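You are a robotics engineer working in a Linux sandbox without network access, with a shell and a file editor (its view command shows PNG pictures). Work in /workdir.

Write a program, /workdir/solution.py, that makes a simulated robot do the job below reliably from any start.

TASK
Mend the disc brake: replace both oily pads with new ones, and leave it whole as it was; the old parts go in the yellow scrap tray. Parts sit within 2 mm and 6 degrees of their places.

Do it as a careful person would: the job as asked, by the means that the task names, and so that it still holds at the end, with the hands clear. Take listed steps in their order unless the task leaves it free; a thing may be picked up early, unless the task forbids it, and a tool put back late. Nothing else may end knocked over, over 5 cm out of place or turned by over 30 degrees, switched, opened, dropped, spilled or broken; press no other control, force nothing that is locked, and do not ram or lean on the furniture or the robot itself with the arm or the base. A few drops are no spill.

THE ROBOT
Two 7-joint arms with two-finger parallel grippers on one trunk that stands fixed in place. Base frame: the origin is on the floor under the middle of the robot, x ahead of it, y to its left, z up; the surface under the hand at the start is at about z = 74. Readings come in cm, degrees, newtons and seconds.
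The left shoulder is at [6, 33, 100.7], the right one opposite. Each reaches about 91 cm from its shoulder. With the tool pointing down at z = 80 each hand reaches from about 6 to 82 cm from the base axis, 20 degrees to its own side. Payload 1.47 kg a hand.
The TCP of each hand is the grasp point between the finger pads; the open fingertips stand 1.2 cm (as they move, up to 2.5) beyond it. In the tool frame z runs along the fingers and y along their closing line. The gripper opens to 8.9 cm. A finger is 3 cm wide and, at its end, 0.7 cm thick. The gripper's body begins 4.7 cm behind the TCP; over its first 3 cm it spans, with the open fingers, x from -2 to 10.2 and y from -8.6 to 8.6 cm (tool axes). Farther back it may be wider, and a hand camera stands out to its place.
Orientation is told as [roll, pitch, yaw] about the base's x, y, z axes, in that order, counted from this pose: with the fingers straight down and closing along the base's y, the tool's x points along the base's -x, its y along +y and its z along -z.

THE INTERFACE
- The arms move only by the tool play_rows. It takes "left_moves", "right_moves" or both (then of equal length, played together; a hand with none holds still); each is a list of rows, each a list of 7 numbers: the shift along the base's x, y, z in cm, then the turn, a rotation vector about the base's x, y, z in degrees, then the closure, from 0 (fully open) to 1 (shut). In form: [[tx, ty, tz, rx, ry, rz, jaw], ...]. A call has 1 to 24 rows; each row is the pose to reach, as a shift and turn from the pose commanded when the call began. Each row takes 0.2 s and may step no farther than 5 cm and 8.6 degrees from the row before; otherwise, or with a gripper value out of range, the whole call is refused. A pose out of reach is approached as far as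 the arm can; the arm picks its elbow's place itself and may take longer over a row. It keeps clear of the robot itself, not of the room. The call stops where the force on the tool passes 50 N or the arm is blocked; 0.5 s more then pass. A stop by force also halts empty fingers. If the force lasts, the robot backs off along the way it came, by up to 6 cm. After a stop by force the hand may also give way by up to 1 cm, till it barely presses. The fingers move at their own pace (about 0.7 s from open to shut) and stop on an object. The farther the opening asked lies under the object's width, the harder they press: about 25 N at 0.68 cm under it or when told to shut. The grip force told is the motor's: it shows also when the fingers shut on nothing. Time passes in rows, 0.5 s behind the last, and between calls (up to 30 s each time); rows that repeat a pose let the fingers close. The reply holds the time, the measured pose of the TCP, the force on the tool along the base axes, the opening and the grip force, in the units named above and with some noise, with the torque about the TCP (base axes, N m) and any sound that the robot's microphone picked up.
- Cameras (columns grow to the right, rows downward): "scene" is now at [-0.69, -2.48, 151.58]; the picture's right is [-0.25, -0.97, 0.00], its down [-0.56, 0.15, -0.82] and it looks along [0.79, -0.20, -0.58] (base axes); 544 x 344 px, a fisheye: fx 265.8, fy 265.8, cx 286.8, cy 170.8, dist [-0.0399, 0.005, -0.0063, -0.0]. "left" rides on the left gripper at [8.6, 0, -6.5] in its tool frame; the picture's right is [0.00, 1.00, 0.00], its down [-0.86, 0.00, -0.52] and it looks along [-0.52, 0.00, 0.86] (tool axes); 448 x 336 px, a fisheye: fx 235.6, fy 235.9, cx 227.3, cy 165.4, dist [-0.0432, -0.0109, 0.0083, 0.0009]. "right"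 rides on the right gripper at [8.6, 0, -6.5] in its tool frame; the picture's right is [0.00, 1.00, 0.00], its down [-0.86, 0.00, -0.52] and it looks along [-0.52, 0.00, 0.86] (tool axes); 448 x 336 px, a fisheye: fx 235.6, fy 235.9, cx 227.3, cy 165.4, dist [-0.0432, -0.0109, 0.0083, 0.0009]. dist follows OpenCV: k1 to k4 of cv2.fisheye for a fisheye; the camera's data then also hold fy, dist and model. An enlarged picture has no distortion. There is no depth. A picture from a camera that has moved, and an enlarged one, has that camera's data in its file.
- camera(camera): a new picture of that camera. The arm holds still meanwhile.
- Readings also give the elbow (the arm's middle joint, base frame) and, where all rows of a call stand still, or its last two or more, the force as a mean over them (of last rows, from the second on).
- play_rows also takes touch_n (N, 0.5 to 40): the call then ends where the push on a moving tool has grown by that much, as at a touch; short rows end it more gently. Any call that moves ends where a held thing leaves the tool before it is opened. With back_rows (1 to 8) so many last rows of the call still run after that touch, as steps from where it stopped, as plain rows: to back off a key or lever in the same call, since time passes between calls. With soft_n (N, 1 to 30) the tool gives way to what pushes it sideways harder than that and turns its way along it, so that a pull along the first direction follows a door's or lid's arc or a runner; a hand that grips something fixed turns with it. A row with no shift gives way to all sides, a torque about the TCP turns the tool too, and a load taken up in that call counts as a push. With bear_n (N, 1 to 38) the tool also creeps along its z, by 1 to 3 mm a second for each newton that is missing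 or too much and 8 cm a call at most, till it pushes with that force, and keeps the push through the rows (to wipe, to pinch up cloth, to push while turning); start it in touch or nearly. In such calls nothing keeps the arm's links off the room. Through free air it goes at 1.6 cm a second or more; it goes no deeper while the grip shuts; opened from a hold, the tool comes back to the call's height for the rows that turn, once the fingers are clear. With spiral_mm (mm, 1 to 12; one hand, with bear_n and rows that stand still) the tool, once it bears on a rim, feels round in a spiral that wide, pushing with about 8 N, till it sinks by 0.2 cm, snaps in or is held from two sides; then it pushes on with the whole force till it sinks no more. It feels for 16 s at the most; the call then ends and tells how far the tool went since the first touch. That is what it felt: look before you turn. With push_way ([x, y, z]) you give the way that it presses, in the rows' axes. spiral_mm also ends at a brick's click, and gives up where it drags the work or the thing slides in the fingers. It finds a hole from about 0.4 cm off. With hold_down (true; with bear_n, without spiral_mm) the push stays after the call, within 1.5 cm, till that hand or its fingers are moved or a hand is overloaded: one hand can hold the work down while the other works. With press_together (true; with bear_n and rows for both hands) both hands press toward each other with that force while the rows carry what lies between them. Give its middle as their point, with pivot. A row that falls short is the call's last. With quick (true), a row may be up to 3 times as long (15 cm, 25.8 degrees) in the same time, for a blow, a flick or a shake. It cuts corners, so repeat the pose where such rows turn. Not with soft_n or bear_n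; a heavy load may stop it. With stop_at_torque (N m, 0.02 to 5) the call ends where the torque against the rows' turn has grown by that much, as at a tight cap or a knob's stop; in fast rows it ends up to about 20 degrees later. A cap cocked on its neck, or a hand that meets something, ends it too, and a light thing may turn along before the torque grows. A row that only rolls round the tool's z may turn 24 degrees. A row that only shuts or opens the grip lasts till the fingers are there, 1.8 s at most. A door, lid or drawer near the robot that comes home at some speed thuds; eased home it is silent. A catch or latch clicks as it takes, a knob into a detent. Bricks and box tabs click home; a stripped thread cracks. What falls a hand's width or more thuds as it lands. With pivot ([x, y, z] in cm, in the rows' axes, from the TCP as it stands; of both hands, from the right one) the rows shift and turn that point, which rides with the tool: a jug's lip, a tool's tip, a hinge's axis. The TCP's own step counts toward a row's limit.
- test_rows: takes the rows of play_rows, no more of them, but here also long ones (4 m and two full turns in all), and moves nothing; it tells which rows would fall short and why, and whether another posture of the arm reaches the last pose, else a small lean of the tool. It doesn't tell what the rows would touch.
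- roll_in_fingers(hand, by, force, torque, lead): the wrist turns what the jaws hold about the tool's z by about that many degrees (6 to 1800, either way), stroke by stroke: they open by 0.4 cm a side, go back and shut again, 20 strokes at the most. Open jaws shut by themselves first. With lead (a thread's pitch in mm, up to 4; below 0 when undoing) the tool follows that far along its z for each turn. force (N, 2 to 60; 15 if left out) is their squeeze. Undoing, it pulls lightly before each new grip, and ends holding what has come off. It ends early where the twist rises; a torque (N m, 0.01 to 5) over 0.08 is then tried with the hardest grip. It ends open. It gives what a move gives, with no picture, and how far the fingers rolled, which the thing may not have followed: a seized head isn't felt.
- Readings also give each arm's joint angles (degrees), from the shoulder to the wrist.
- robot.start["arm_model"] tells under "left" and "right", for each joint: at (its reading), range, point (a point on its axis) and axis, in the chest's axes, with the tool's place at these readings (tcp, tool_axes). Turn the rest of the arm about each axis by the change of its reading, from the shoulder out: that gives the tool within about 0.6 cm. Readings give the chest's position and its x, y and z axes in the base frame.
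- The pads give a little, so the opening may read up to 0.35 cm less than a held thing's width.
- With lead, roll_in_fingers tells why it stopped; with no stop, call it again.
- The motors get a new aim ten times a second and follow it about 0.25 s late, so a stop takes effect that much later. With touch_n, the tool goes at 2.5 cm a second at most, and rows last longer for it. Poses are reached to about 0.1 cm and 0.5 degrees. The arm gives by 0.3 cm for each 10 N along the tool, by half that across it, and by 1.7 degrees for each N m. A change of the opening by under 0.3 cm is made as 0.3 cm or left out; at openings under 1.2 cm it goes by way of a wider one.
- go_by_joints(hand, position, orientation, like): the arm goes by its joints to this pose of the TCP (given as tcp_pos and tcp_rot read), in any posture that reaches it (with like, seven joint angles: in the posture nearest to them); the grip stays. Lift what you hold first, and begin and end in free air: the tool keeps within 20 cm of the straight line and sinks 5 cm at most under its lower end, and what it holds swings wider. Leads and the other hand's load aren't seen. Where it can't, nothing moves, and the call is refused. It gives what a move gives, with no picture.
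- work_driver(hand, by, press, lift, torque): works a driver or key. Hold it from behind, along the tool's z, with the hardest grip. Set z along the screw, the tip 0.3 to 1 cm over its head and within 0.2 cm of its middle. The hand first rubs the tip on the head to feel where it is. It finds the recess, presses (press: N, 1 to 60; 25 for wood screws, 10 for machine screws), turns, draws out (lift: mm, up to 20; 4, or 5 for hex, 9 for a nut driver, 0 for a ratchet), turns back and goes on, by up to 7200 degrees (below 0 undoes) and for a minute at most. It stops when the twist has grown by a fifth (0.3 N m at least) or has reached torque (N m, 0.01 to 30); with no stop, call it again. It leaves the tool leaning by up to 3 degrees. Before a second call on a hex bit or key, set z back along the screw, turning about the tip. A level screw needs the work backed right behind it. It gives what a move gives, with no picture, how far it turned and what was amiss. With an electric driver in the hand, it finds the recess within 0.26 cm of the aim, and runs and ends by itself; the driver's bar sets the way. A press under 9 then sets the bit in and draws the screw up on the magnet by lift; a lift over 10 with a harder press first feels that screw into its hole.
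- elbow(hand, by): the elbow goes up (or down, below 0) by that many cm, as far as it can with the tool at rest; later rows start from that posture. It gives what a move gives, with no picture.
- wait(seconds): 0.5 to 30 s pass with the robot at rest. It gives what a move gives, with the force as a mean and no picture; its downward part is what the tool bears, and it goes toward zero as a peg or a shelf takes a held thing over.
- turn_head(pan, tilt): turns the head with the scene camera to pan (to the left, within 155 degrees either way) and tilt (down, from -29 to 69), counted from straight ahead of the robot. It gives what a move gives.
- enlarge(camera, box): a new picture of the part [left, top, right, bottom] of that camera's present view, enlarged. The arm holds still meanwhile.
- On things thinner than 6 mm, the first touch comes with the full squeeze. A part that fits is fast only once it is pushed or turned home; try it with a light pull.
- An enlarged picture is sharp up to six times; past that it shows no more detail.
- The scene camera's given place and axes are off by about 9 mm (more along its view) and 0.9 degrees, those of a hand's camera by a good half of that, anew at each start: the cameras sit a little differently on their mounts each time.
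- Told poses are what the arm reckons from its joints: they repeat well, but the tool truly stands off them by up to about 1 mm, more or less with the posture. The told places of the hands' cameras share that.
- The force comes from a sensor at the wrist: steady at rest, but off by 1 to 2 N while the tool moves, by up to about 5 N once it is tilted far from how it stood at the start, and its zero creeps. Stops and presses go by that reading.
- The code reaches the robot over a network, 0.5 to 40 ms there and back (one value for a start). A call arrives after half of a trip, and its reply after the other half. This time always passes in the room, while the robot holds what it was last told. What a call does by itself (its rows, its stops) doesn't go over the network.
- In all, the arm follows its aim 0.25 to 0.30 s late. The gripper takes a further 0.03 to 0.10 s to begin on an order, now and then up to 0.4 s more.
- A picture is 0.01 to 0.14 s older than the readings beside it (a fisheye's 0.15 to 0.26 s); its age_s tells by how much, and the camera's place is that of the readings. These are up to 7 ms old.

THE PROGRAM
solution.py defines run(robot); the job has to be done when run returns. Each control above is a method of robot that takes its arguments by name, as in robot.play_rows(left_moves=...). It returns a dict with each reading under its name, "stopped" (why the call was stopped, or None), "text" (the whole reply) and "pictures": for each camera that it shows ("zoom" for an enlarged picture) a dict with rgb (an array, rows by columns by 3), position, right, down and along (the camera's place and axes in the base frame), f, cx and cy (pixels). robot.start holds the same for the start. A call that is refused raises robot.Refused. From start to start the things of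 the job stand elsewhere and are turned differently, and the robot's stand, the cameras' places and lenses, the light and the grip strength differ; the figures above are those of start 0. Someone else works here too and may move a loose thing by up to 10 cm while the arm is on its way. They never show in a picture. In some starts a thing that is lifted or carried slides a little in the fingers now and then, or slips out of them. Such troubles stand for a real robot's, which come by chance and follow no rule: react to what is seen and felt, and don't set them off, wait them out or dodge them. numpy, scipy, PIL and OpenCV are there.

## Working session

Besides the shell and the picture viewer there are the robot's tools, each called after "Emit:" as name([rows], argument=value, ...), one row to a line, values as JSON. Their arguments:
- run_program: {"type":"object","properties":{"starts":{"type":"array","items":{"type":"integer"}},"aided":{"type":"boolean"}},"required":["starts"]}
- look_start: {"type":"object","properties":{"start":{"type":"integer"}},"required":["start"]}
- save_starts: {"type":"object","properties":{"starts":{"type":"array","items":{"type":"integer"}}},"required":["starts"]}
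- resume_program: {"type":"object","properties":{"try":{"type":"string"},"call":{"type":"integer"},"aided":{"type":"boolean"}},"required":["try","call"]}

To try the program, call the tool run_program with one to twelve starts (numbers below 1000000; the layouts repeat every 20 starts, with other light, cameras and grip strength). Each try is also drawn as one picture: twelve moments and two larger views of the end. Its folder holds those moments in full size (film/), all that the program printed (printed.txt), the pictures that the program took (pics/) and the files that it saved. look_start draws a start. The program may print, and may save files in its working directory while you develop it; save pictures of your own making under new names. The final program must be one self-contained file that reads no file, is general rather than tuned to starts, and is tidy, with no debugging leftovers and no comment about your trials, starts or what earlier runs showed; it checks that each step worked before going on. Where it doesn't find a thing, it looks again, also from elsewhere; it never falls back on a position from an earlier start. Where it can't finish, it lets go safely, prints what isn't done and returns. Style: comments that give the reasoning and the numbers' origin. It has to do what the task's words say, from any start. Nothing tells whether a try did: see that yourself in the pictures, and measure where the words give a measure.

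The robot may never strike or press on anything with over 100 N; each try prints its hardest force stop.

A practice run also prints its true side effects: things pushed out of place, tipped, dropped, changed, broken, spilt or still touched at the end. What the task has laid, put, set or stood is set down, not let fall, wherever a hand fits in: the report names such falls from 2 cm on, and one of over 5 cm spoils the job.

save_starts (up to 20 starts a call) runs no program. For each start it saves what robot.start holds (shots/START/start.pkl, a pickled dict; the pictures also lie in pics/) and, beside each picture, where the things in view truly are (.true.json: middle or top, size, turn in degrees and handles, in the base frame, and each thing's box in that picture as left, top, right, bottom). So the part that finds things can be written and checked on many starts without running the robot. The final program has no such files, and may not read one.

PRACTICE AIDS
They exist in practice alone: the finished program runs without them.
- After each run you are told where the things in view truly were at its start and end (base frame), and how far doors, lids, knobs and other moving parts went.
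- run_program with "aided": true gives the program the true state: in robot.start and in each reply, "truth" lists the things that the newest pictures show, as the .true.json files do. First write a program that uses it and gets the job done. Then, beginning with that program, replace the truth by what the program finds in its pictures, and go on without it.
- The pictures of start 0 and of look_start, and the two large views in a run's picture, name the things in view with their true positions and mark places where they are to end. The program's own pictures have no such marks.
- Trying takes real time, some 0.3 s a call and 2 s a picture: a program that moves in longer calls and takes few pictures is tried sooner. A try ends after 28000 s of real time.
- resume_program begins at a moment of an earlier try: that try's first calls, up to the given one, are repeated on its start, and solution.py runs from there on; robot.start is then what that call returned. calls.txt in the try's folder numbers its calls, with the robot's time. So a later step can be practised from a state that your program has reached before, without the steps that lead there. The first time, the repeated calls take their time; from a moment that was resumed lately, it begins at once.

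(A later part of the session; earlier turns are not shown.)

```bash
cd /workdir; wc -l src/*; cat src/p_job.py
```

```text
   63 src/a_geom.py
  127 src/c_view.py
   99 src/d_plate.py
   85 src/e_pad.py
   47 src/f_pin.py
   30 src/g_spots.py
   70 src/h_loose.py
  177 src/m_arm.py
   57 src/n_grasp.py
  770 src/p_job.py
 1525 total
TABLE = 74.0            # given by the task; the stand's true height is measured from there on
# Everything below is told in the stand's frame: origin in the middle of the plate's top,
# Z up, Y the way the pin is pushed in. Sides -1 and +1 name the two pads by their Y.
SEAT_Y, SEAT_Z = 0.455, 6.395                # a seated pad's hole
SLOT_Y = 0.43, 0.36, 0.5                     # where to try the pad's way down, the likeliest first
LUG_FACE = 1.6                               # the outer faces of the two lugs that carry the pin
CLEAR = 15.5                                 # a TCP this high carries a pad 2 cm over the seated ones
FRONT = 8.5                                  # this far towards the robot the board is bare
BACK = 14                                    # this far the other way the leaflet may begin
TRAY_RIM, TRAY_FLOOR = 0.95, -1.6            # the floor is told from the rim
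STRAIGHTENS = -108, 55                       # the swings that a pitch of -15 to 60 brings within 50 degrees of plumb
# Camera places for the left hand, with its yaw and pitch: from above and all round, near and far.
CALIBRATION_VIEWS = (((0, -5.5, 31), 90, 5), ((-9, -3, 23), 15, 0), ((9, -3, 23), 165, 0),
                     ((5.5, -3, 23), 90, 22), ((-5.5, -3, 23), 90, 22), ((0, -16, 20), 90, -15))
# Camera places round a thing that is sought, with the hand's pitch; the second near set is for a second look.
WIDE_VIEWS = ((-6, -5, 27), 8), ((6, -5, 27), 8), ((0, 6, 27), 35)
NEAR_VIEWS = ((((-6, -3, 22), 10), ((6, -3, 22), 10), ((0, 6, 23.5), 35)),
              (((-8, 3, 22), 20), ((8, 3, 22), 20), ((0, -7, 20), 0)))
# The brake as boxes (middle of the top, half sides): plate, caliper (two), its ears, its lugs and its bleed nipple.
BRAKE_BOXES = (((0, 0, 0), 6, 6), ((0, 0, 5.55), 1.5, 2.2), ((0, 0, 5.55), 2.7, 1.7), ((0, 0, 5), 4.4, 1),
               ((0, 0, 7), 0.7, LUG_FACE), ((2.9, 2.2, 5.2), 1.1, 1.1))


def seat(side, x=0.0, y=SEAT_Y, lift=0.0):
    """A pad in its seat, with the fins outward and the lining towards the disc."""
    return upright(x, side * y, SEAT_Z + lift, 90 - side * 90)


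def pad_grasp(camera_side, offset):
    """The tool in the pad's frame: from above, across the head, shifted by offset along the pad's Y."""
    return Pose([0, offset, PAD_TOP + 0.1], pointing(-90 * camera_side))


class Job:
    def __init__(self, robot):
        self.robot = robot
        self.pad_arm, self.pin_arm = self.arms = Arm(robot, "left"), Arm(robot, "right")
        self.far = 1                 # which way the stand's X leads away from the robot
        self.tray = None
        self.occupied = {-1, 1}      # the seats that hold a pad
        self.standing = []           # where new pads were seen to stand
        self.blocks = []             # the emptied blocks that new pads stood in
        self.before = {}             # pictures of either half of the board from before the pad in hand was taken
        self.pin = None              # the pin's pose in the frame of the hand that holds it
        self.held = None             # the same for a pad
        self.setbacks = 0

    # ------------------------------------------------------------------ finding the way about

    def park(self, arm, stand):
        """Well to its own side of the stand, out of the cameras' sight and of the other arm's way."""
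        arm.travel(Pose([stand.at[0] - 10, stand.at[1] + 38 * arm.side, TABLE + 30], pointing(45 * arm.side)))

    def scan_table(self):
        """Rough places of the stand and the tray, from the head's camera."""
        for pan, tilt in ((0, 55), (25, 50), (-25, 50), (0, 40)):
            self.robot.turn_head(pan=pan, tilt=tilt)
            rows, columns, _ = self.robot.start["pictures"]["scene"]["rgb"].shape
            box = [(columns - rows) // 2 + 2, 2, (columns + rows) // 2 - 2, rows - 2]
            view = View(self.robot.enlarge(camera="scene", box=box)["pictures"]["zoom"])
            place, clearness = likeliest_stand(view, TABLE + 2)
            if clearness > 0.45:
                stand = PLATE.search(view, Pose(place), 2.4, 45)[1]
                return stand, TRAY.search(view, Pose(likeliest_tray(view, stand) + Z), 2.4, 90)[1]
        raise Trouble("the brake is nowhere to be seen")

    def calibrate(self, arm, rough):
        """Learns where that hand's camera truly sits, and with it where the stand is."""
        views = []
        for eye, yaw, pitch in CALIBRATION_VIEWS:
            try:
                arm.travel(arm.with_eye_at(rough.at + np.multiply(eye, [1, arm.side, 1]), pointing(yaw * arm.side, pitch)))
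            except Trouble:
                note('view skipped', eye)  #dev
                continue             # at the rim of the arm's reach; the other views will do
            if not views:            # the head's camera may be off by 5 cm
                rough = PLATE.search(arm.look(rough.at, 22), rough, 11, 12)[1]
            views.append(arm.look(rough.at, 11))
        arm.stand, arm.mount, agreement = calibrate(views, rough)
        note('calibrated', arm.name, arm.stand.at, arm.mount, agreement)  #dev
        check_stand(arm)  #dev
        if len(views) < 4 or agreement < 0.4:
            raise Trouble("the stand could not be measured")

    def survey(self):
        for arm in self.arms:
            self.park(arm, Pose([50, 0, TABLE]))
        rough, tray = self.scan_table()
        tray = rough.inverse() * tray
        for arm in self.arms[::-1]:
            self.park(self.arms[arm.side > 0], rough)
            self.calibrate(arm, rough)
            rough = arm.stand
        self.tray = rough * tray
        # The plate is square: the pin's gold head tells which way the brake faces.
        arm = self.arms[0]
        arm.travel(arm.with_eye_at(rough.at + [0, -2, 24], pointing(90)))
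        view = arm.look(rough([0, 0, PIN_HEIGHT]), 6)
        gold = [find_head(view, rough * upright(0, 0, 0, yaw)) for yaw in (0, 90, 180, 270)]
        quarter = np.argmax([clearness * (abs(y - PIN_HOME) < 0.6) for y, clearness in gold])
        note('gold', np.round(gold, 2).tolist())  #dev
        if gold[quarter][1] < 0.5:
            raise Trouble("the pad pin is not where it belongs")
        for arm in self.arms:
            arm.stand = arm.stand * upright(0, 0, 0, 90 * quarter)
        if arm.stand.axes[1, 1] < 0:
            self.pin_arm, self.pad_arm = self.arms
            self.far = -1

    def sight(self, arm, slab, near):
        """Measures the stand or the tray from where the hand is; if it has been moved, seeks it from higher up."""
        found = slab.fit(arm.look(near.at, 10.5), near)
        if found:
            return found
        home = arm.pose
        for aside in (0, -8, 8):
            arm.rise(near.at[2] + 25)
            arm.move(Pose(np.r_[(near.at + aside * X - home.axes @ arm.eye.at)[:2], near.at[2] + 25], home.axes))
            found = slab.fit(arm.look(near.at, 25), near, reach=12, twist=42)
            if found:
                arm.move(arm.pose.shifted((found.at - near.at)))
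                return slab.fit(arm.look(found.at, 10.5), found) or found
        raise Trouble(f"the {slab.name} is nowhere to be seen")

    def fly(self, arm, goal):
        """To straight above the goal, turned like it. A move by the joints may sag, so it keeps higher where it reaches."""
        above = Pose(np.r_[goal.at[:2], arm.stand.at[2] + CLEAR], goal.axes)
        if arm.load and angle_between(goal, arm.pose) < 50:
            arm.rise(above.at[2])
            arm.move(above)
        else:
            arm.rise(above.at[2] + 4)
            arm.travel(next(filter(arm.reaches, (above.shifted(more * Z) for more in (4, 2, 0, -2))), above))

    def over(self, arm, point, axes):
        """Brings the camera over the point, near enough to plumb that a slab's four edges all show clean."""
        goal = Pose(np.r_[(point + 4 * axes[:, 0] - axes @ arm.eye.at)[:2], arm.stand.at[2] + CLEAR], axes)
        self.fly(arm, goal)
        if arm.pose.at[2] > goal.at[2] + 1:
            arm.move(goal)

    def sight_stand(self, arm, axes=None):
        if axes is not None:
            self.over(arm, arm.stand.at, axes)
        arm.stand = self.sight(arm, PLATE, arm.stand)
        check_stand(arm)  #dev

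    def look_round(self, arm, point, places, radius):
        """Pictures of the point from several sides; the places are mirrored for the hand that works on the pin."""
        way = 1 if arm is self.pad_arm else -1
        base = arm.stand.local(point)
        base[2] = max(base[2] - 2, 0)
        views = []
        for eye, pitch in places:
            arm.towards(arm.with_eye_at(arm.stand(base + np.multiply(eye, [1, way, 1])), arm.stand.axes @ pointing(90 * way, pitch)))
            views.append(arm.look(point, radius))
        return views

    # ------------------------------------------------------------------ the pin

    def pin_axes(self, roll):
        """Leaning back by 25 degrees keeps the fingers off the pads; roll turns the jaws about the pin."""
        return turn(Y, roll * self.far) @ pointing(-90, 25)

    def sight_head(self, arm):
        """How far the pin's head stands out from home, or None if it is not on the axis of its holes."""
        self.sight_stand(arm)
        y, clearness = find_head(arm.look(arm.stand([0, -3, PIN_HEIGHT]), 4), arm.stand)
        note('head out %.2f %.2f' % (PIN_HOME - y, clearness))  #dev
        return PIN_HOME - y if clearness > 0.5 else None

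    def share_stand(self):
        """The pad's hand looks at the stand; if that has been moved, the other hand learns where to."""
        self.sight_stand(self.pad_arm)
        if np.linalg.norm(self.pin_arm.stand.at - self.pad_arm.stand.at) > 0.8:
            self.pin_arm.stand = self.pad_arm.stand

    def hold_stand(self):
        """The stand is loose and slides at 5 N, far less than the pin takes: shut fingers press its plate down.

        They take the corner on the robot's side and lean towards the robot, out of the other hand's way."""
        arm = self.pad_arm
        axes = turn(Y, -30 * self.far) @ pointing(90 - 45 * self.far)
        corner = np.array([1.35, 0, 2.4])                # of the fingertips, the lowest one at this lean
        arm.jaws(0)
        arm.travel(arm.stand * placed(axes, corner, [-5 * self.far, 4.5, 12]))
        arm.move(arm.stand * placed(axes, corner, [-4.6 * self.far, 3.5, 0.5]), step=2.5)
        zero = arm.force
        slant = unit(np.array([-0.1, 0.25, -1]))         # against the pull to come, but too little to slide the stand itself
        arm.shift(np.zeros(3), bear_n=30, hold_down=True, push_way=(arm.stand.axes @ slant).tolist())
        note('hold', arm.force - zero, arm.stand.local(arm.pose(corner)))  #dev
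        if (arm.force - zero)[2] < 12:
            raise Trouble("the stand could not be held down")

    def pull_pin(self, out):
        """One pull at the head, which stands that far out; true if it has drawn the pin right out.

        Near the caliper there is room only for level jaws, which meet the corners of the hexagon.
        So they just start the pin; 1 cm out they can roll by 30 degrees and take it by its flats."""
        arm, started = self.pin_arm, out > 0.9
        head = [0, PIN_HOME - out, PIN_HEIGHT]
        grasp = arm.stand * (placed(self.pin_axes(30), [0.7, 0, 1.65], head) if started else placed(self.pin_axes(0), [1, 0, 1.93], head))
        arm.move(grasp.nudged([0, 0, -1.5, 0, 0, 0]), within=0.1)
        arm.move(grasp, step=0.8, within=0.06 if started else 0.1)
        with contextlib.suppress(Dropped):
            if arm.grip(0.8, 1.3):
                self.pin = arm.pose.inverse() * arm.stand * Pose(head)
                arm.shift((out - (4.7 if started else 1.5)) * arm.stand.axes[:, 1], step=0.5)       # 0.4 of it is the arm's give
                note('pulled', arm.force, arm.width)  #dev
                if started:
                    return True
        arm.jaws(2.4)
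        arm.move(arm.pose.nudged([0, 0, -1.5, 0, 0, 0]))
        return False

    def pin_at(self, x, y, z=PIN_HEIGHT):
        """The tool's pose with the held pin along the stand's Y and its head there."""
        return self.pin_arm.stand * Pose([x, y, z]) * self.pin.inverse()

    def draw_pin(self):
        arm, helper = self.pin_arm, self.pad_arm
        self.share_stand()
        self.hold_stand()
        arm.jaws(2.4)
        arm.travel(arm.stand * Pose([0, -5.2, 16.4], self.pin_axes(0)))
        arm.move(arm.stand * Pose([0, -5.2, 11.4], self.pin_axes(0)))
        for _ in range(6):
            out = self.sight_head(arm)
            if out is None and self.pin is None:
                raise Trouble("the pin's head is not on the axis of its holes")
            if out is None or self.pull_pin(out):
                break
        else:
            raise Trouble("the pin would not come out")
        helper.move(helper.pose.shifted(2 * Z))
        helper.move(helper.pose.shifted(helper.stand.axes @ [-self.far, 3, 12]))
        # The hand keeps the pin and waits beyond the tray, going round it: gold on yellow would be hard to find again.
        with contextlib.suppress(Dropped):
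            arm.move(self.pin_at(0, -9))
            arm.move(self.pin_at(-FRONT * self.far, -10))
            arm.move(arm.stand * Pose([-FRONT * self.far, -32, 8], self.pin_axes(0)))
        if not arm.load:             # the pin is sought when it is needed again
            arm.rise(arm.stand.at[2] + CLEAR)
            self.park(arm, arm.stand)

    def take_loose_pin(self):
        """Picks up the pin where it has fallen; false if it is not seen."""
        arm = self.pin_arm
        self.park(self.pad_arm, arm.stand)

        def merit(bite, _, held):
            # The tip has to point out in front of the fingers, with the head near their front edge.
            return bite + 0.2 * held.at[0] if held.axes[0, 1] > 0.8 and held.at[0] > -0.7 else -9

        for centre in [[-3 * self.far, -12, 0]] * 2 + [[-7 * self.far, -26, 0]] * 2 + [[0, 4, 0]]:
            arm.jaws(HOLDS["pin"][0])
            self.over(arm, arm.stand(centre), arm.stand.axes @ pointing(-90))
            views = self.look_round(arm, arm.stand(centre), WIDE_VIEWS, 16)
            spots = find_patches(views, map(gold_coloured, views), arm.stand, 0.6)
            # The tray, the bleed nipple and the pins on the leaflet are as yellow as the head.
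            spots = [spot for spot, (x, _, z) in zip(spots, arm.stand.local(spots)) if x * self.far < 11.5 and z < 2 and not self.in_tray([spot], 1)]
            for spot in spots[:2]:
                pin, agreement = find_loose_pin(self.look_round(arm, spot, NEAR_VIEWS[0] + NEAR_VIEWS[1], 5.5), spot)
                note('>> loose pin', arm.stand.local(pin.at), 'tip', pin.axes[:, 1] @ arm.stand.axes, '%.2f' % agreement); check_loose_pin(arm, pin)  #dev
< truncated lines 277-503 >
... (pad_coloured(view, kind, wood) if kind == "oily" else 1)
                     for view, before in zip(views, self.before[half])]
            spots = [spot for spot in find_patches(views, masks, arm.stand, 1.8)
                     if not (kind == "oily" and self.in_tray(spot + ring(1.8))) and all(np.linalg.norm(spot - other) > 1.6 for other in tried)]
            for spot in spots[:3]:
                tried.append(spot)
                for places in NEAR_VIEWS:
                    pad, agreement = find_loose_pad(self.look_round(arm, spot, places, 6), spot, kind, wood, arm.stand.at[2] + BOARD)
                    note('>> loose', kind, arm.stand.local(pad(PAD_MIDDLE)), 'foot', -pad.axes[:, 2] @ arm.stand.axes, 'fins %.1f' % pad.axes[2, 1], '%.2f' % agreement); check_pad(arm, pad)  #dev
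                    if agreement > 0.54:
                        break
                scrapped = kind == "oily" and self.in_tray(pad(grid([-1.6, 1.6], [0], [PAD_FOOT, PAD_TOP])))
                in_caliper = in_box(arm.stand.local(pad(PAD_MIDDLE)), [(-2.4, -1.8, 0), (2.4, 1.8, 6.3)])
                if agreement > 0.54 and not scrapped and not in_caliper:
                    return pad
        return None

    def choose_grasp(self, arm, thing, holds, merit, failed=()):
        """The reachable grasp with the most merit(bite, hold, the thing's pose in the hand): its hold and the tool's pose.

        Grasps that come near the leaflet, or are like the tool poses that have failed, are the last to be taken."""
        plans = []
        for bite, hold, tool in plan_grasps(thing, holds, self.obstacles()):
            at_leaflet = (self.far * arm.stand.local(tool(hand_points(HOLDS[hold][0])))[:, 0]).max() > BACK
            doubt = 0.35 * at_leaflet + 0.25 * sum(angle_between(tool, other) < 40 for other in failed)
            if bite > 0.1:
                plans.append((merit(bite, hold, tool.inverse() * thing) - doubt, hold, tool))
        for worth, hold, tool in sorted(plans, key=lambda plan: -plan[0]):
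            if worth > -5 and arm.reaches(tool):
                note('>> plan', hold, 'worth %.2f swing %.0f' % (worth, swing(tool.inverse() * thing)), 'at', tool.local(thing(HOLDS[hold][2] / 2 + HOLDS[hold][3] / 2)), 'z', tool.axes[:, 2], 'x', tool.axes[:, 0])  #dev
                return hold, tool
        raise Trouble(f"no grasp is open to the part that lies at {thing.at.round(1)}")

    def take(self, arm, thing, hold, goal):
        """Comes down on a loose thing and lifts it; gives its pose in the hand, or None if it did not come along."""
        opening, width = HOLDS[hold][0], np.linalg.norm(HOLDS[hold][1])
        arm.jaws(opening)
        self.fly(arm, goal)
        above = arm.lower(goal)
        note('>> lowered to %.2f' % above, arm.force)  #dev
        held = arm.pose.inverse() * thing
        if above < 0.9:
            arm.jaws(max(width - 0.6, 0))        # not shut at once: fingers that sweep over the bare board can jam on it
        if width - 0.4 < arm.width < opening - 0.4 and arm.grip(width - 0.45, opening):
            arm.shift(Z, step=0.3)
        else:
            held = None
            arm.jaws(opening)
        arm.rise(arm.stand.at[2] + CLEAR)
        return held

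    def take_loose_pad(self, kind):
        """Picks up a pad that has been dropped or laid aside; false if none is seen."""
        arm, failed = self.pad_arm, []

        def merit(bite, hold, held):
            # A new pad that can't be straightened from this grasp has to be laid down and taken again.
            detour = kind == "new" and not (hold == "head" and STRAIGHTENS[0] < swing(held) < STRAIGHTENS[1])
            hard_to_see = abs(swing(held)) > 112 or hold in ("ends", "faces")
            return min(bite, 0.3 + 0.2 * bite) - 0.25 * detour - 0.1 * hard_to_see

        for _ in range(5):
            arm.jaws(PAD_OPENING)
            pad = self.find_loose(kind)
            if pad is None:
                return False
            pad = pad.shifted(np.clip(-clearance(pad(PAD_POINTS), self.obstacles(), -0.3), 0, 0.4) * Z)      # its height is the least sure
            hold, goal = self.choose_grasp(arm, pad, ["head", "body", "ends", "faces"], merit, failed)
            self.held = self.take(arm, pad, hold, goal)
            if self.held:
                return True
            failed.append(goal)
        raise Trouble(f"the loose {kind} pad could not be gripped")

    def straighten(self):
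        """Swings the held pad to hang straight ahead of the fingers, by its foot against the side of an empty block.

        The pad turns between the fingers at about 2 N. The block's side is 0.8 cm from its middle and 1.3 cm high."""
        arm, block = self.pad_arm, self.blocks[-1]
        way = -np.sign(swing(self.held))                 # along Y: the way the foot points
        axes = pointing(90, np.clip(-swing(self.held) - 15 * way, -15, 60))

        def foot_at(y, z):
            return block * placed(axes, self.held(PAD_FOOT * Z), [0, y * way, z])

        self.fly(arm, foot_at(-1.7, 3.5))
        arm.move(foot_at(-1.7, 3.5))
        self.sight_held_pad()
        arm.move(foot_at(-1.7, 0.55), step=1, within=0.15)
        arm.towards(foot_at(-0.6, 0.55), step=0.3, touch_n=12)
        head = arm.pose(self.held(PAD_HEAD))
        arm.shift(block([0, -0.9 * way, 0.55 + PAD_HEAD[2] - PAD_FOOT]) - head, rotvec(block.axes @ pointing(90) @ arm.pose.axes.T),
                  step=0.3, pivot=(head - arm.pose.at).tolist(), touch_n=12)
        note('>> pivoted', arm.force, arm.width, block.local(arm.pose(self.held(PAD_HEAD))))  #dev
        self.held = Pose(self.held(PAD_HEAD), turn(Y, -swing(self.held)) @ self.held.axes) * Pose(-PAD_HEAD)
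        arm.shift(block.axes @ [0, -0.6 * way, 3], step=1)
        self.sight_held_pad()

    # ------------------------------------------------------------------ putting pads where they belong

    def lay_down(self, place):
        """Lays the held pad on the level surface at that pose, along its Y and as flat as the hand allows."""
        arm = self.pad_arm

        def tool(pitch):
            pose = placed(pointing(90, pitch), self.held(PAD_MIDDLE), np.zeros(3))
            return place * pose.shifted(-pose(np.r_[hand_points(arm.width), self.held(PAD_POINTS)])[:, 2].min() * Z)

        def merit(pitch):
            flatness = abs(pointing(90, pitch)[2] @ self.held.axes[:, 1])
            return flatness + 0.004 * pitch + arm.reaches(tool(pitch).shifted(10 * Z))     # pitched, the pad lands before the fingers

        pitch = max((-15, 0, 15, 30, 45), key=merit)
        self.fly(arm, tool(pitch))
        arm.move(tool(pitch).shifted(2.5 * Z))
        self.sight_held_pad()
        above = arm.lower(tool(pitch))
        note('laid from %.2f' % above, pitch)  #dev
        if above > 1.5:
            raise Trouble("there is no room to lay a pad down")
        arm.jaws(arm.width + 0.65)
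        arm.move(arm.pose.shifted(9 * Z))
        arm.jaws(PAD_OPENING)

    def lay_aside(self):
        """On the bare front of the board, where the hand has room on all sides to take it again."""
        yaw = 90 * self.far * (1 if swing(self.held) > -22 else -1)
        self.lay_down(self.pad_arm.stand * upright(-(FRONT - 1) * self.far, 14, BOARD, yaw))

    def sight_tray(self):
        """Measures the tray; gives the area that dark parts cover in either half of it, in square cm."""
        arm = self.pad_arm
        self.over(arm, self.tray.at, arm.stand.axes @ pointing(90))
        self.tray = self.sight(arm, TRAY, Pose(np.r_[self.tray.at[:2], arm.stand.at[2] + TRAY_RIM], self.tray.axes))
        if self.tray.axes[:, 1] @ arm.stand.axes[:, 1] < 0:
            self.tray = self.tray * upright(0, 0, 0, 180)
        floor = grid(span(3.6, 0.1), span(4.9, 0.1), [TRAY_FLOOR + 0.2])
        blue = arm.look(self.tray.at, 7.5).read("blue", self.tray(floor))
        dark = blue > 0.55 * np.nanpercentile(blue, 20)
        note('tray', self.tray.at, np.array([0.01 * dark[floor[:, 1] * half > 0].sum() for half in (-1, 1)]))  #dev
        return [0.01 * dark[floor[:, 1] * half > 0].sum() for half in (-1, 1)]

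    @contextlib.contextmanager
    def one_round(self):
        """A round of work on a pad that may end early; the next round looks where the pad has got to."""
        try:
            try:
                yield
            except Setback as why:
                note('>> setback', why)  #dev
                self.setbacks += 1
                if self.setbacks > 3:
                    raise
                if self.pad_arm.load:
                    self.lay_aside()
        except Dropped:
            pass

    def scrap_old_pads(self):
        self.memorise_board()
        covered, astray = 0.0, False         # square cm of the tray's floor; whether a pad may lie where it does not belong
        for _ in range(10):
            gain = 11                        # a whole pad covers 13.5
            with contextlib.suppress(Dropped):
                if not (astray and self.take_loose_pad("oily")) and not self.take_seated_pad():
                    if covered < 17:
                        print("Not sure that both old pads are in the tray: only one can be made out there.")
                    return
                near, far = self.sight_tray()
                covered = near + far
                # Pads that hang straight go end to end, and sink by 0.7 cm towards the brake when they are let go.
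                y = 0 if abs(swing(self.held)) > 15 else 1.8 if near > far + 3 else -2.8
                self.lay_down(self.tray * Pose([0, y, TRAY_FLOOR]))
                gain = 4                     # it may lie partly on the other
            before, covered = covered, sum(self.sight_tray())
            astray = covered < before + gain
        raise Trouble("the old pads keep slipping from the hand")

    def insert_pad(self):
        """Lowers the held pad into the free seat that needs the least turning of the hand."""
        arm = self.pad_arm
        side = 1 if (pointing(90) @ self.held.axes)[1, 1] > 0 else -1
        side = -side if side in self.occupied else side

        def tool(**place):
            return arm.stand * seat(side, **place) * self.held.inverse()

        x, y = 0.0, SLOT_Y[0]
        for attempt in range(1, 9):
            self.sight_stand(arm, tool().axes)
            self.sight_held_pad()
            # The foot comes down between the lugs near the middle, where it has 0.3 cm to spare
            # on either side, and only then moves out to pass between the disc and the piston.
            arm.move(tool(y=0.25, lift=5.8))
            self.sight_held_pad()
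            arm.move(tool(y=0.25, lift=4.0), within=0.15)
            arm.move(tool(y=0.25, lift=3.2), step=0.5, within=0.15)
            torque, force = arm.torque, arm.force
            lift = arm.creep(-Z, tool(x=x, y=y, lift=-0.3).at, limit=4.5) - 0.3
            note('pad stopped at %.2f' % lift, arm.force - force, arm.torque - torque)  #dev
            # A pad that was picked up loose may sit so that the fingertips come down on the other pad's head.
            other = self.held([0, -2 * SEAT_Y, PAD_TOP])
            on_other = self.occupied and abs(other[0]) < 1.6 and abs(fingertips(arm.width) - other[2] - lift) < 0.3
            if lift < (1.8 if on_other else 1.4):        # it is in the slot, and slides down any rest of the way
                arm.jaws(PAD_OPENING)
                return
            push, torque = (arm.force - force) @ arm.stand.axes, (arm.torque - torque) @ arm.stand.axes
            if lift > 1.87:
                # On the caliper's top: the slot is only 0.1 cm wider than the pad. The torque tells which corner rests.
                x -= 0.06 * np.sign(-self.held(PAD_FOOT * Z)[2] * push[0] - torque[1])
            else:
                y = SLOT_Y[attempt % 3]
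            arm.shift(3 * Z, step=1)
            if on_other:
                self.lay_aside()
                return
        raise Trouble("a new pad would not go into its slot")

    def fit_new_pad(self):
        if len(self.blocks) <= len(self.occupied):       # else a pad is astray, and the older pictures are those without it
            self.memorise_board()
        for attempt in range(10):
            with contextlib.suppress(Dropped):
                if not (attempt and self.take_loose_pad("new") or self.take_standing_pad() or self.take_loose_pad("new")):
                    raise Trouble("no new pad is to be seen")
                by_head = self.sight_held_pad() and held_by_head(self.held)
                for _ in range(2):
                    if by_head and self.blocks and abs(swing(self.held)) > 8 and STRAIGHTENS[0] - 8 < swing(self.held) < STRAIGHTENS[1] + 8:
                        self.straighten()
                if by_head and abs(swing(self.held)) < 15:
                    self.insert_pad()
                else:
                    self.lay_aside()
            filled = self.sight_seats() - self.occupied
            self.occupied |= filled
            if filled:
                return
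        raise Trouble("a new pad could not be brought into its seat")

    # ------------------------------------------------------------------ the end

    def lay_pin_aside(self):
        arm = self.pin_arm
        self.park(self.pad_arm, arm.stand)
        arm.shift(-4 * arm.stand.axes[:, 1] * (arm.stand.local(arm.pose.at)[1] > -10), step=0.5)       # out of its holes first
        place = arm.stand * Pose([-FRONT * self.far, -14, BOARD + 3], pointing(-90, 20))
        self.fly(arm, place)
        arm.lower(place)
        arm.jaws(2.4)

    def retire(self):
        """Sets down what the hands still hold, and lifts them clear of everything."""
        for arm, set_down in ((self.pad_arm, self.lay_aside), (self.pin_arm, self.lay_pin_aside)):
            with contextlib.suppress(Trouble, self.robot.Refused):
                if arm.load:
                    set_down()
            with contextlib.suppress(Trouble, self.robot.Refused):
                if not arm.load and arm.closure == 1:
                    arm.jaws(arm.width + 1)
                arm.rise(TABLE + 20)


def run(robot):
    job = Job(robot)
    steps = [("find the brake", job.survey),
             ("draw the pin", job.draw_pin),
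             ("scrap the old pads", job.scrap_old_pads),
             ("fit the first new pad", job.fit_new_pad),
             ("fit the second new pad", job.fit_new_pad),
             ("put the pin back", job.return_pin),
             ("press the pin home", job.press_pin)]
    try:
        while steps:
            note('==', steps[0][0])  #dev
            steps[0][1]()
            steps.pop(0)
    except (Trouble, robot.Refused) as why:
        note(traceback.format_exc())  #dev
        print(f"Stopped because {why}. Not done: {'; '.join(name for name, _ in steps)}.")
    job.retire()
```

```bash
cd /workdir; sed -n 272,505p src/p_job.py
```

```text
        return False

    def aim_pin(self):
        """Lines the held pin up with its holes, the tip 0.8 cm before the lug, by both hands' cameras.

        Each camera measures the pin against the plate in its own view, so its errors of place drop out."""
        arm, helper = self.pin_arm, self.pad_arm
        aim = Pose([0, -LUG_FACE - 0.8 - PIN_TIP, PIN_HEIGHT])
        for _ in range(5):
            views = []
            for each in (arm, helper):
                self.sight_stand(each)
                views.append(each.look(each.stand(aim([0, 2.5, 0])), 3))
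                views[-1].camera = each.stand.inverse() * views[-1].camera
            tool = arm.stand.inverse() * arm.pose
            pin, agreement = find_pin(views, tool * self.pin, tool.axes[:, 1])
            miss, slant = pin([0, PIN_TIP, 0]) - aim([0, PIN_TIP, 0]), np.degrees(np.cross(pin.axes[:, 1], Y))
            note('pin miss', miss, 'slant', slant, '%.2f' % agreement); check_pin(arm, pin)  #dev
            if agreement < 0.35:
                continue
            self.pin = tool.inverse() * Pose(pin.at, turn(-slant))
            if np.linalg.norm(miss[::2]) < 0.15 and np.linalg.norm(slant) < 1.5:
                return
            arm.move(arm.stand * aim * self.pin.inverse(), within=0.04)
        raise Trouble("the pin could not be lined up with its holes")

    def start_pin(self):
        """Slides the pin through the near lug and both pads, up to where it begins to bind."""
        arm, helper = self.pin_arm, self.pad_arm
        helper.jaws(0)
        helper.travel(helper.stand * helper.with_eye_at([-11.7 * self.far, -5.5, 25], pointing(90 - 30 * self.far)))
        arm.move(self.pin_at(-FRONT * self.far, -10))
        arm.move(self.pin_at(0, -9))
        arm.move(self.pin_at(0, -LUG_FACE - 0.9 - PIN_TIP), within=0.05)
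        for off in ((0, 0), (0, 0), (0, 0.1), (0, -0.1), (0.1, 0), (-0.1, 0)):
            self.aim_pin()
            before = arm.pose
            # It runs free up to the first pad's hole and takes up to 5 N from there on.
            # That much can slide the stand, so the depth is told from a fresh look at it.
            for tip, limit in ((-0.5, 3), (0.55, 5.5)):
                if arm.creep(arm.stand.axes[:, 1], self.pin_at(off[0], tip - PIN_TIP, PIN_HEIGHT + off[1]).at, limit) > 0.3:
                    break
            self.sight_stand(arm)
            reached = arm.stand.local((arm.pose * self.pin)([0, PIN_TIP, 0]))[1]
            note('tip reached %.2f' % reached, arm.force)  #dev
            if reached > -0.15:
                break
            arm.move(before, step=0.5)
        else:
            raise Trouble("the pin would not go through its holes")
        arm.jaws(2.2)
        arm.move(arm.pose.nudged([0, 0, -3, 0, 0, 0]))
        helper.move(helper.pose.shifted(helper.stand.axes @ [-2, 25, 5]))

    def return_pin(self):
        arm = self.pin_arm
        self.share_stand()
        for _ in range(5):
            with contextlib.suppress(Dropped):
                if arm.load or self.take_loose_pin():        # if it is not found, it may have stayed in its holes
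                    self.start_pin()
                return
        raise Trouble("the pin keeps slipping from the hand")

    def press_pin(self):
        """Squeezes the pin home between the fingers, one on its head and one on the caliper's far wall.

        So the force stays within the hand, and the loose stand is not pushed about."""
        arm = self.pin_arm
        axes = pointing(90 - 90 * self.far)
        arm.rise(arm.stand.at[2] + CLEAR)
        arm.jaws(8.2)
        arm.travel(arm.stand * Pose([0, -0.8, CLEAR], axes))
        for attempt in range(4):
            out = self.sight_head(arm)
            if out is None or out > 2.5:
                raise Trouble("the pin is not in its holes")
            if out < 0.15 and attempt:
                return
            span_now = 4.95 + out                        # from the head's end to the far wall at Y = 2.2
            arm.move(arm.stand * Pose([0, 2.2 - span_now / 2, 10.5], axes), within=0.1)
            arm.move(arm.stand * Pose([0, 2.2 - span_now / 2, 6.55], axes), step=1.5, within=0.1)
            arm.jaws(span_now + 0.3)
            arm.closure = 1.0
            arm.shift(0.35 * out * arm.stand.axes[:, 1], step=0.25)
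            arm.shift(np.zeros(3))
            note('squeezed', arm.width, arm.force)  #dev
            arm.jaws(min(arm.width + 1.8, FULL_OPENING))
            arm.rise(arm.stand.at[2] + CLEAR)
            arm.jaws(8.2)
        raise Trouble("the pin would not go home")

    # ------------------------------------------------------------------ seeing and taking pads

    def sight_held_pad(self):
        """Measures how the pad sits in the hand, where it swings easily and may slide; false if it can't be made out."""
        arm, guess = self.pad_arm, self.held
        for reach, radius in ((27, 3.6), (120, 6)):
            view = arm.look(arm.pose(guess([0, 0, -0.6])), radius)
            poses = [arm.pose * Pose(guess(PAD_HEAD), turn(Y, by)) * Pose(-guess(PAD_HEAD)) * guess for by in span(reach, 3)]
            shifts = grid(span(0.9, 0.1), span(0.2, 0.05), span(1.1, 0.1)) @ arm.pose.axes.T
            # Seen edge-on a pad shows few edges, and those fit nearly anything: so several swings are
            # followed up, and of two that fit alike the one nearer to the last known is believed.
            fits = [fit_pad([view], rough, [0.3, 0.3, 0.3, 5, 0.5, 0.5]) for _, rough in search_pad([view], poses, shifts, 0.08)[:9]]
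            pad, agreement = max(fits, key=lambda fit: fit[1] - 0.003 * angle_between(fit[0], arm.pose * guess))
            held = arm.pose.inverse() * pad
            note('held', held(PAD_HEAD), 'swing %.0f' % swing(held), rotvec(guess.axes.T @ held.axes), '%.2f' % agreement); check_pad(arm, pad)  #dev
            if agreement > 0.5:
                self.held = held
                return True
        return False

    def sight_seats(self):
        """The seats in which a pad is seen. Only its head stands clear of the caliper and the other pad."""
        arm, filled = self.pad_arm, set()
        arm.jaws(PAD_OPENING)
        self.sight_stand(arm, arm.stand.axes @ pointing(90))
        view = arm.look(arm.stand([0, 0, SEAT_Z + 1]), 3.5)
        for side in (-1, 1):
            pose = arm.stand * seat(side)
            rough = search_pad([view], [pose], grid(*[span(0.2, 0.04)] * 3), 0.05, above=1.5)[0][1]
            pad, agreement = fit_pad([view], rough, [0.1, 0.1, 0.1, 3, 2, 2], above=1.5)
            off = pose.inverse() * pad
            # In an empty seat the slot's edges can pass for the head's, but then the red caliper shows at its ends.
            red = np.median(view.read("red", pad(grid([-1.9, -1.75, -1.6, 1.6, 1.75, 1.9], [0], [PAD_TOP - 0.05]))))
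            note('seat', side, 'red %.2f' % red, off.at, rotvec(off.axes), '%.2f' % agreement)  #dev
            if agreement > 0.35 and red < 0.6 and np.linalg.norm(off(PAD_TOP * Z) - PAD_TOP * Z) < 0.4:
                filled.add(side)
        return filled

    def take_upright_pad(self, pad, grasp):
        """Grips the pad across its head and lifts it straight up; true if it came along."""
        arm = self.pad_arm
        goal = pad * grasp
        arm.move(goal.nudged([0, 0, -3.5, 0, 0, 0]), within=0.15)
        arm.move(goal, step=1.5, within=0.1)
        if not arm.grip(PAD_WIDTH - 0.35, PAD_WIDTH + 0.2):
            arm.jaws(PAD_OPENING)
            arm.move(goal.nudged([0, 0, -3.5, 0, 0, 0]))
            return False
        self.held = grasp.inverse()
        arm.move(arm.pose.shifted(3.2 * Z), step=1.0)
        return True

    def take_seated_pad(self):
        """Takes an old pad out of the caliper; false if none is left there."""
        for _ in range(4):
            self.occupied |= self.sight_seats()          # one that slipped from the hand may have fallen back in
            if not self.occupied:
                return False
            side = min(self.occupied)
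            self.occupied.remove(side)
            # The two heads are equally wide, so beside the other pad the fingers take this one with their edge.
            if self.take_upright_pad(self.pad_arm.stand * seat(side), pad_grasp(-side, 1.0 if self.occupied else 0.0)):
                return True
        raise Trouble("an old pad could not be gripped")

    def take_standing_pad(self):
        """Takes a new pad out of its block; false if none is seen standing.

        The one nearest to the brake goes first, so that the other is not under the hand's camera."""
        arm = self.pad_arm
        axes = arm.stand.axes @ pointing(90)
        for y in (14, 20):
            centre = arm.stand * Pose([0, y, 0])
            arm.rise(arm.stand.at[2] + CLEAR)
            arm.travel(arm.with_eye_at(centre([0, -6, 27]), axes))
            view = arm.look(centre.at, 17)
            wood = np.nanmedian(view.read("warm", arm.stand(ring(8.6)), 2))
            spots = [spot for spot in find_spots(view, centre, 14)
                     if (abs(view.read("warm", spot + ring(3.2) - Z, 2) - wood) < 0.25).mean() > 0.7
                     and not any(np.linalg.norm(spot - block.at) < 2 for block in self.blocks[:len(self.occupied)])]
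            note('spots', [arm.stand.local(spot).round(1).tolist() for spot in spots])  #dev
            self.standing = sorted(spots, key=lambda spot: np.linalg.norm(spot - arm.stand.at))
            while self.standing:
                spot = self.standing.pop(0)
                arm.move(Pose(spot + 13 * Z, axes))
                pad, agreement = find_standing_pad(arm.look(spot + 1.5 * Z, 4.8), spot, arm.stand)
                note('new pad', arm.stand.local(pad.at), '%.2f' % agreement); check_pad(arm, pad)  #dev
                if agreement > 0.55:
                    fins = 1 if pad.axes[:, 1] @ arm.stand.axes[:, 1] > 0 else -1
                    self.blocks.append(Pose(pad([0, -0.1, PAD_FOOT]), arm.stand.axes))
                    if self.take_upright_pad(pad, pad_grasp(-fins, 1.0 if self.occupied else 0.0)):
                        return True
                    self.blocks.pop()
        return False

    # ------------------------------------------------------------------ pads that have slipped from the hand

    def obstacles(self):
        """What stands on the table, as boxes for clearance()."""
        stand = self.pad_arm.stand
        boxes = [(stand * Pose(top), half_x, half_y) for top, half_x, half_y in BRAKE_BOXES]
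        boxes += [(stand * Pose([0, 0, BOARD - 0.9]), 99, 99),                    # the table
                  (stand * Pose([-2 * self.far, 0, BOARD]), 10.7, 22.7),
                  (self.tray * Pose([0, 0, TRAY_FLOOR]), *TRAY.half)]
        boxes += [(self.tray * Pose(way * np.r_[TRAY.half, 0]), *np.maximum(abs(way[1::-1]) * TRAY.half, 0.15)) for way in (X, -X, Y, -Y)]
        boxes += [(stand * Pose([0, 0.62 * side, SEAT_Z + PAD_TOP]), 2.05, 0.25) for side in self.occupied]
        boxes += [(block * Pose([0, 0, 1.3]), 1.4, 0.8) for block in self.blocks]
        return boxes + [(Pose(spot + 3.75 * Z, stand.axes), 2.05, 0.8) for spot in self.standing]

    def in_tray(self, points, margin=0.2):
        return (abs(self.tray.local(points))[:, :2] < TRAY.half + margin).all()

    def look_over_board(self, half):
        self.sight_stand(self.pad_arm, self.pad_arm.stand.axes @ pointing(90))
        return self.look_round(self.pad_arm, self.pad_arm.stand([0, 10 * half, 0]), WIDE_VIEWS, 16)

    def memorise_board(self):
        """Pictures to compare with, should a pad have to be sought."""
        self.pad_arm.jaws(PAD_OPENING)
        self.before = {half: self.look_over_board(half) for half in (1, -1)}

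    def find_loose(self, kind):
        """A pad of that kind that lies or leans where it does not belong, or None."""
        arm, tried = self.pad_arm, []
        for half in (1, -1) if kind == "new" else (-1, 1):       # the blocks are on one half of the board, the tray on the other
            views = self.look_over_board(half)
            wood = np.nanmedian([view.pick(view.layer("any", 2), arm.stand(ring(9) - Z)) for view in views], axis=(0, 1))
            masks = [newly_there(view, before, arm.stand, wood) * (pad_coloured(view, kind, wood) if kind == "oily" else 1)
                     for view, before in zip(views, self.before[half])]
            spots = [spot for spot in find_patches(views, masks, arm.stand, 1.8)
                     if not (kind == "oily" and self.in_tray(spot + ring(1.8))) and all(np.linalg.norm(spot - other) > 1.6 for other in tried)]
            for spot in spots[:3]:
                tried.append(spot)
                for places in NEAR_VIEWS:
                    pad, agreement = find_loose_pad(self.look_round(arm, spot, places, 6), spot, kind, wood, arm.stand.at[2] + BOARD)
                    note('>> loose', kind, arm.stand.local(pad(PAD_MIDDLE)), 'foot', -pad.axes[:, 2] @ arm.stand.axes, 'fins %.1f' % pad.axes[2, 1], '%.2f' % agreement); check_pad(arm, pad)  #dev
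                    if agreement > 0.54:
                        break
                scrapped = kind == "oily" and self.in_tray(pad(grid([-1.6, 1.6], [0], [PAD_FOOT, PAD_TOP])))
                in_caliper = in_box(arm.stand.local(pad(PAD_MIDDLE)), [(-2.4, -1.8, 0), (2.4, 1.8, 6.3)])
                if agreement > 0.54 and not scrapped and not in_caliper:
                    return pad
```

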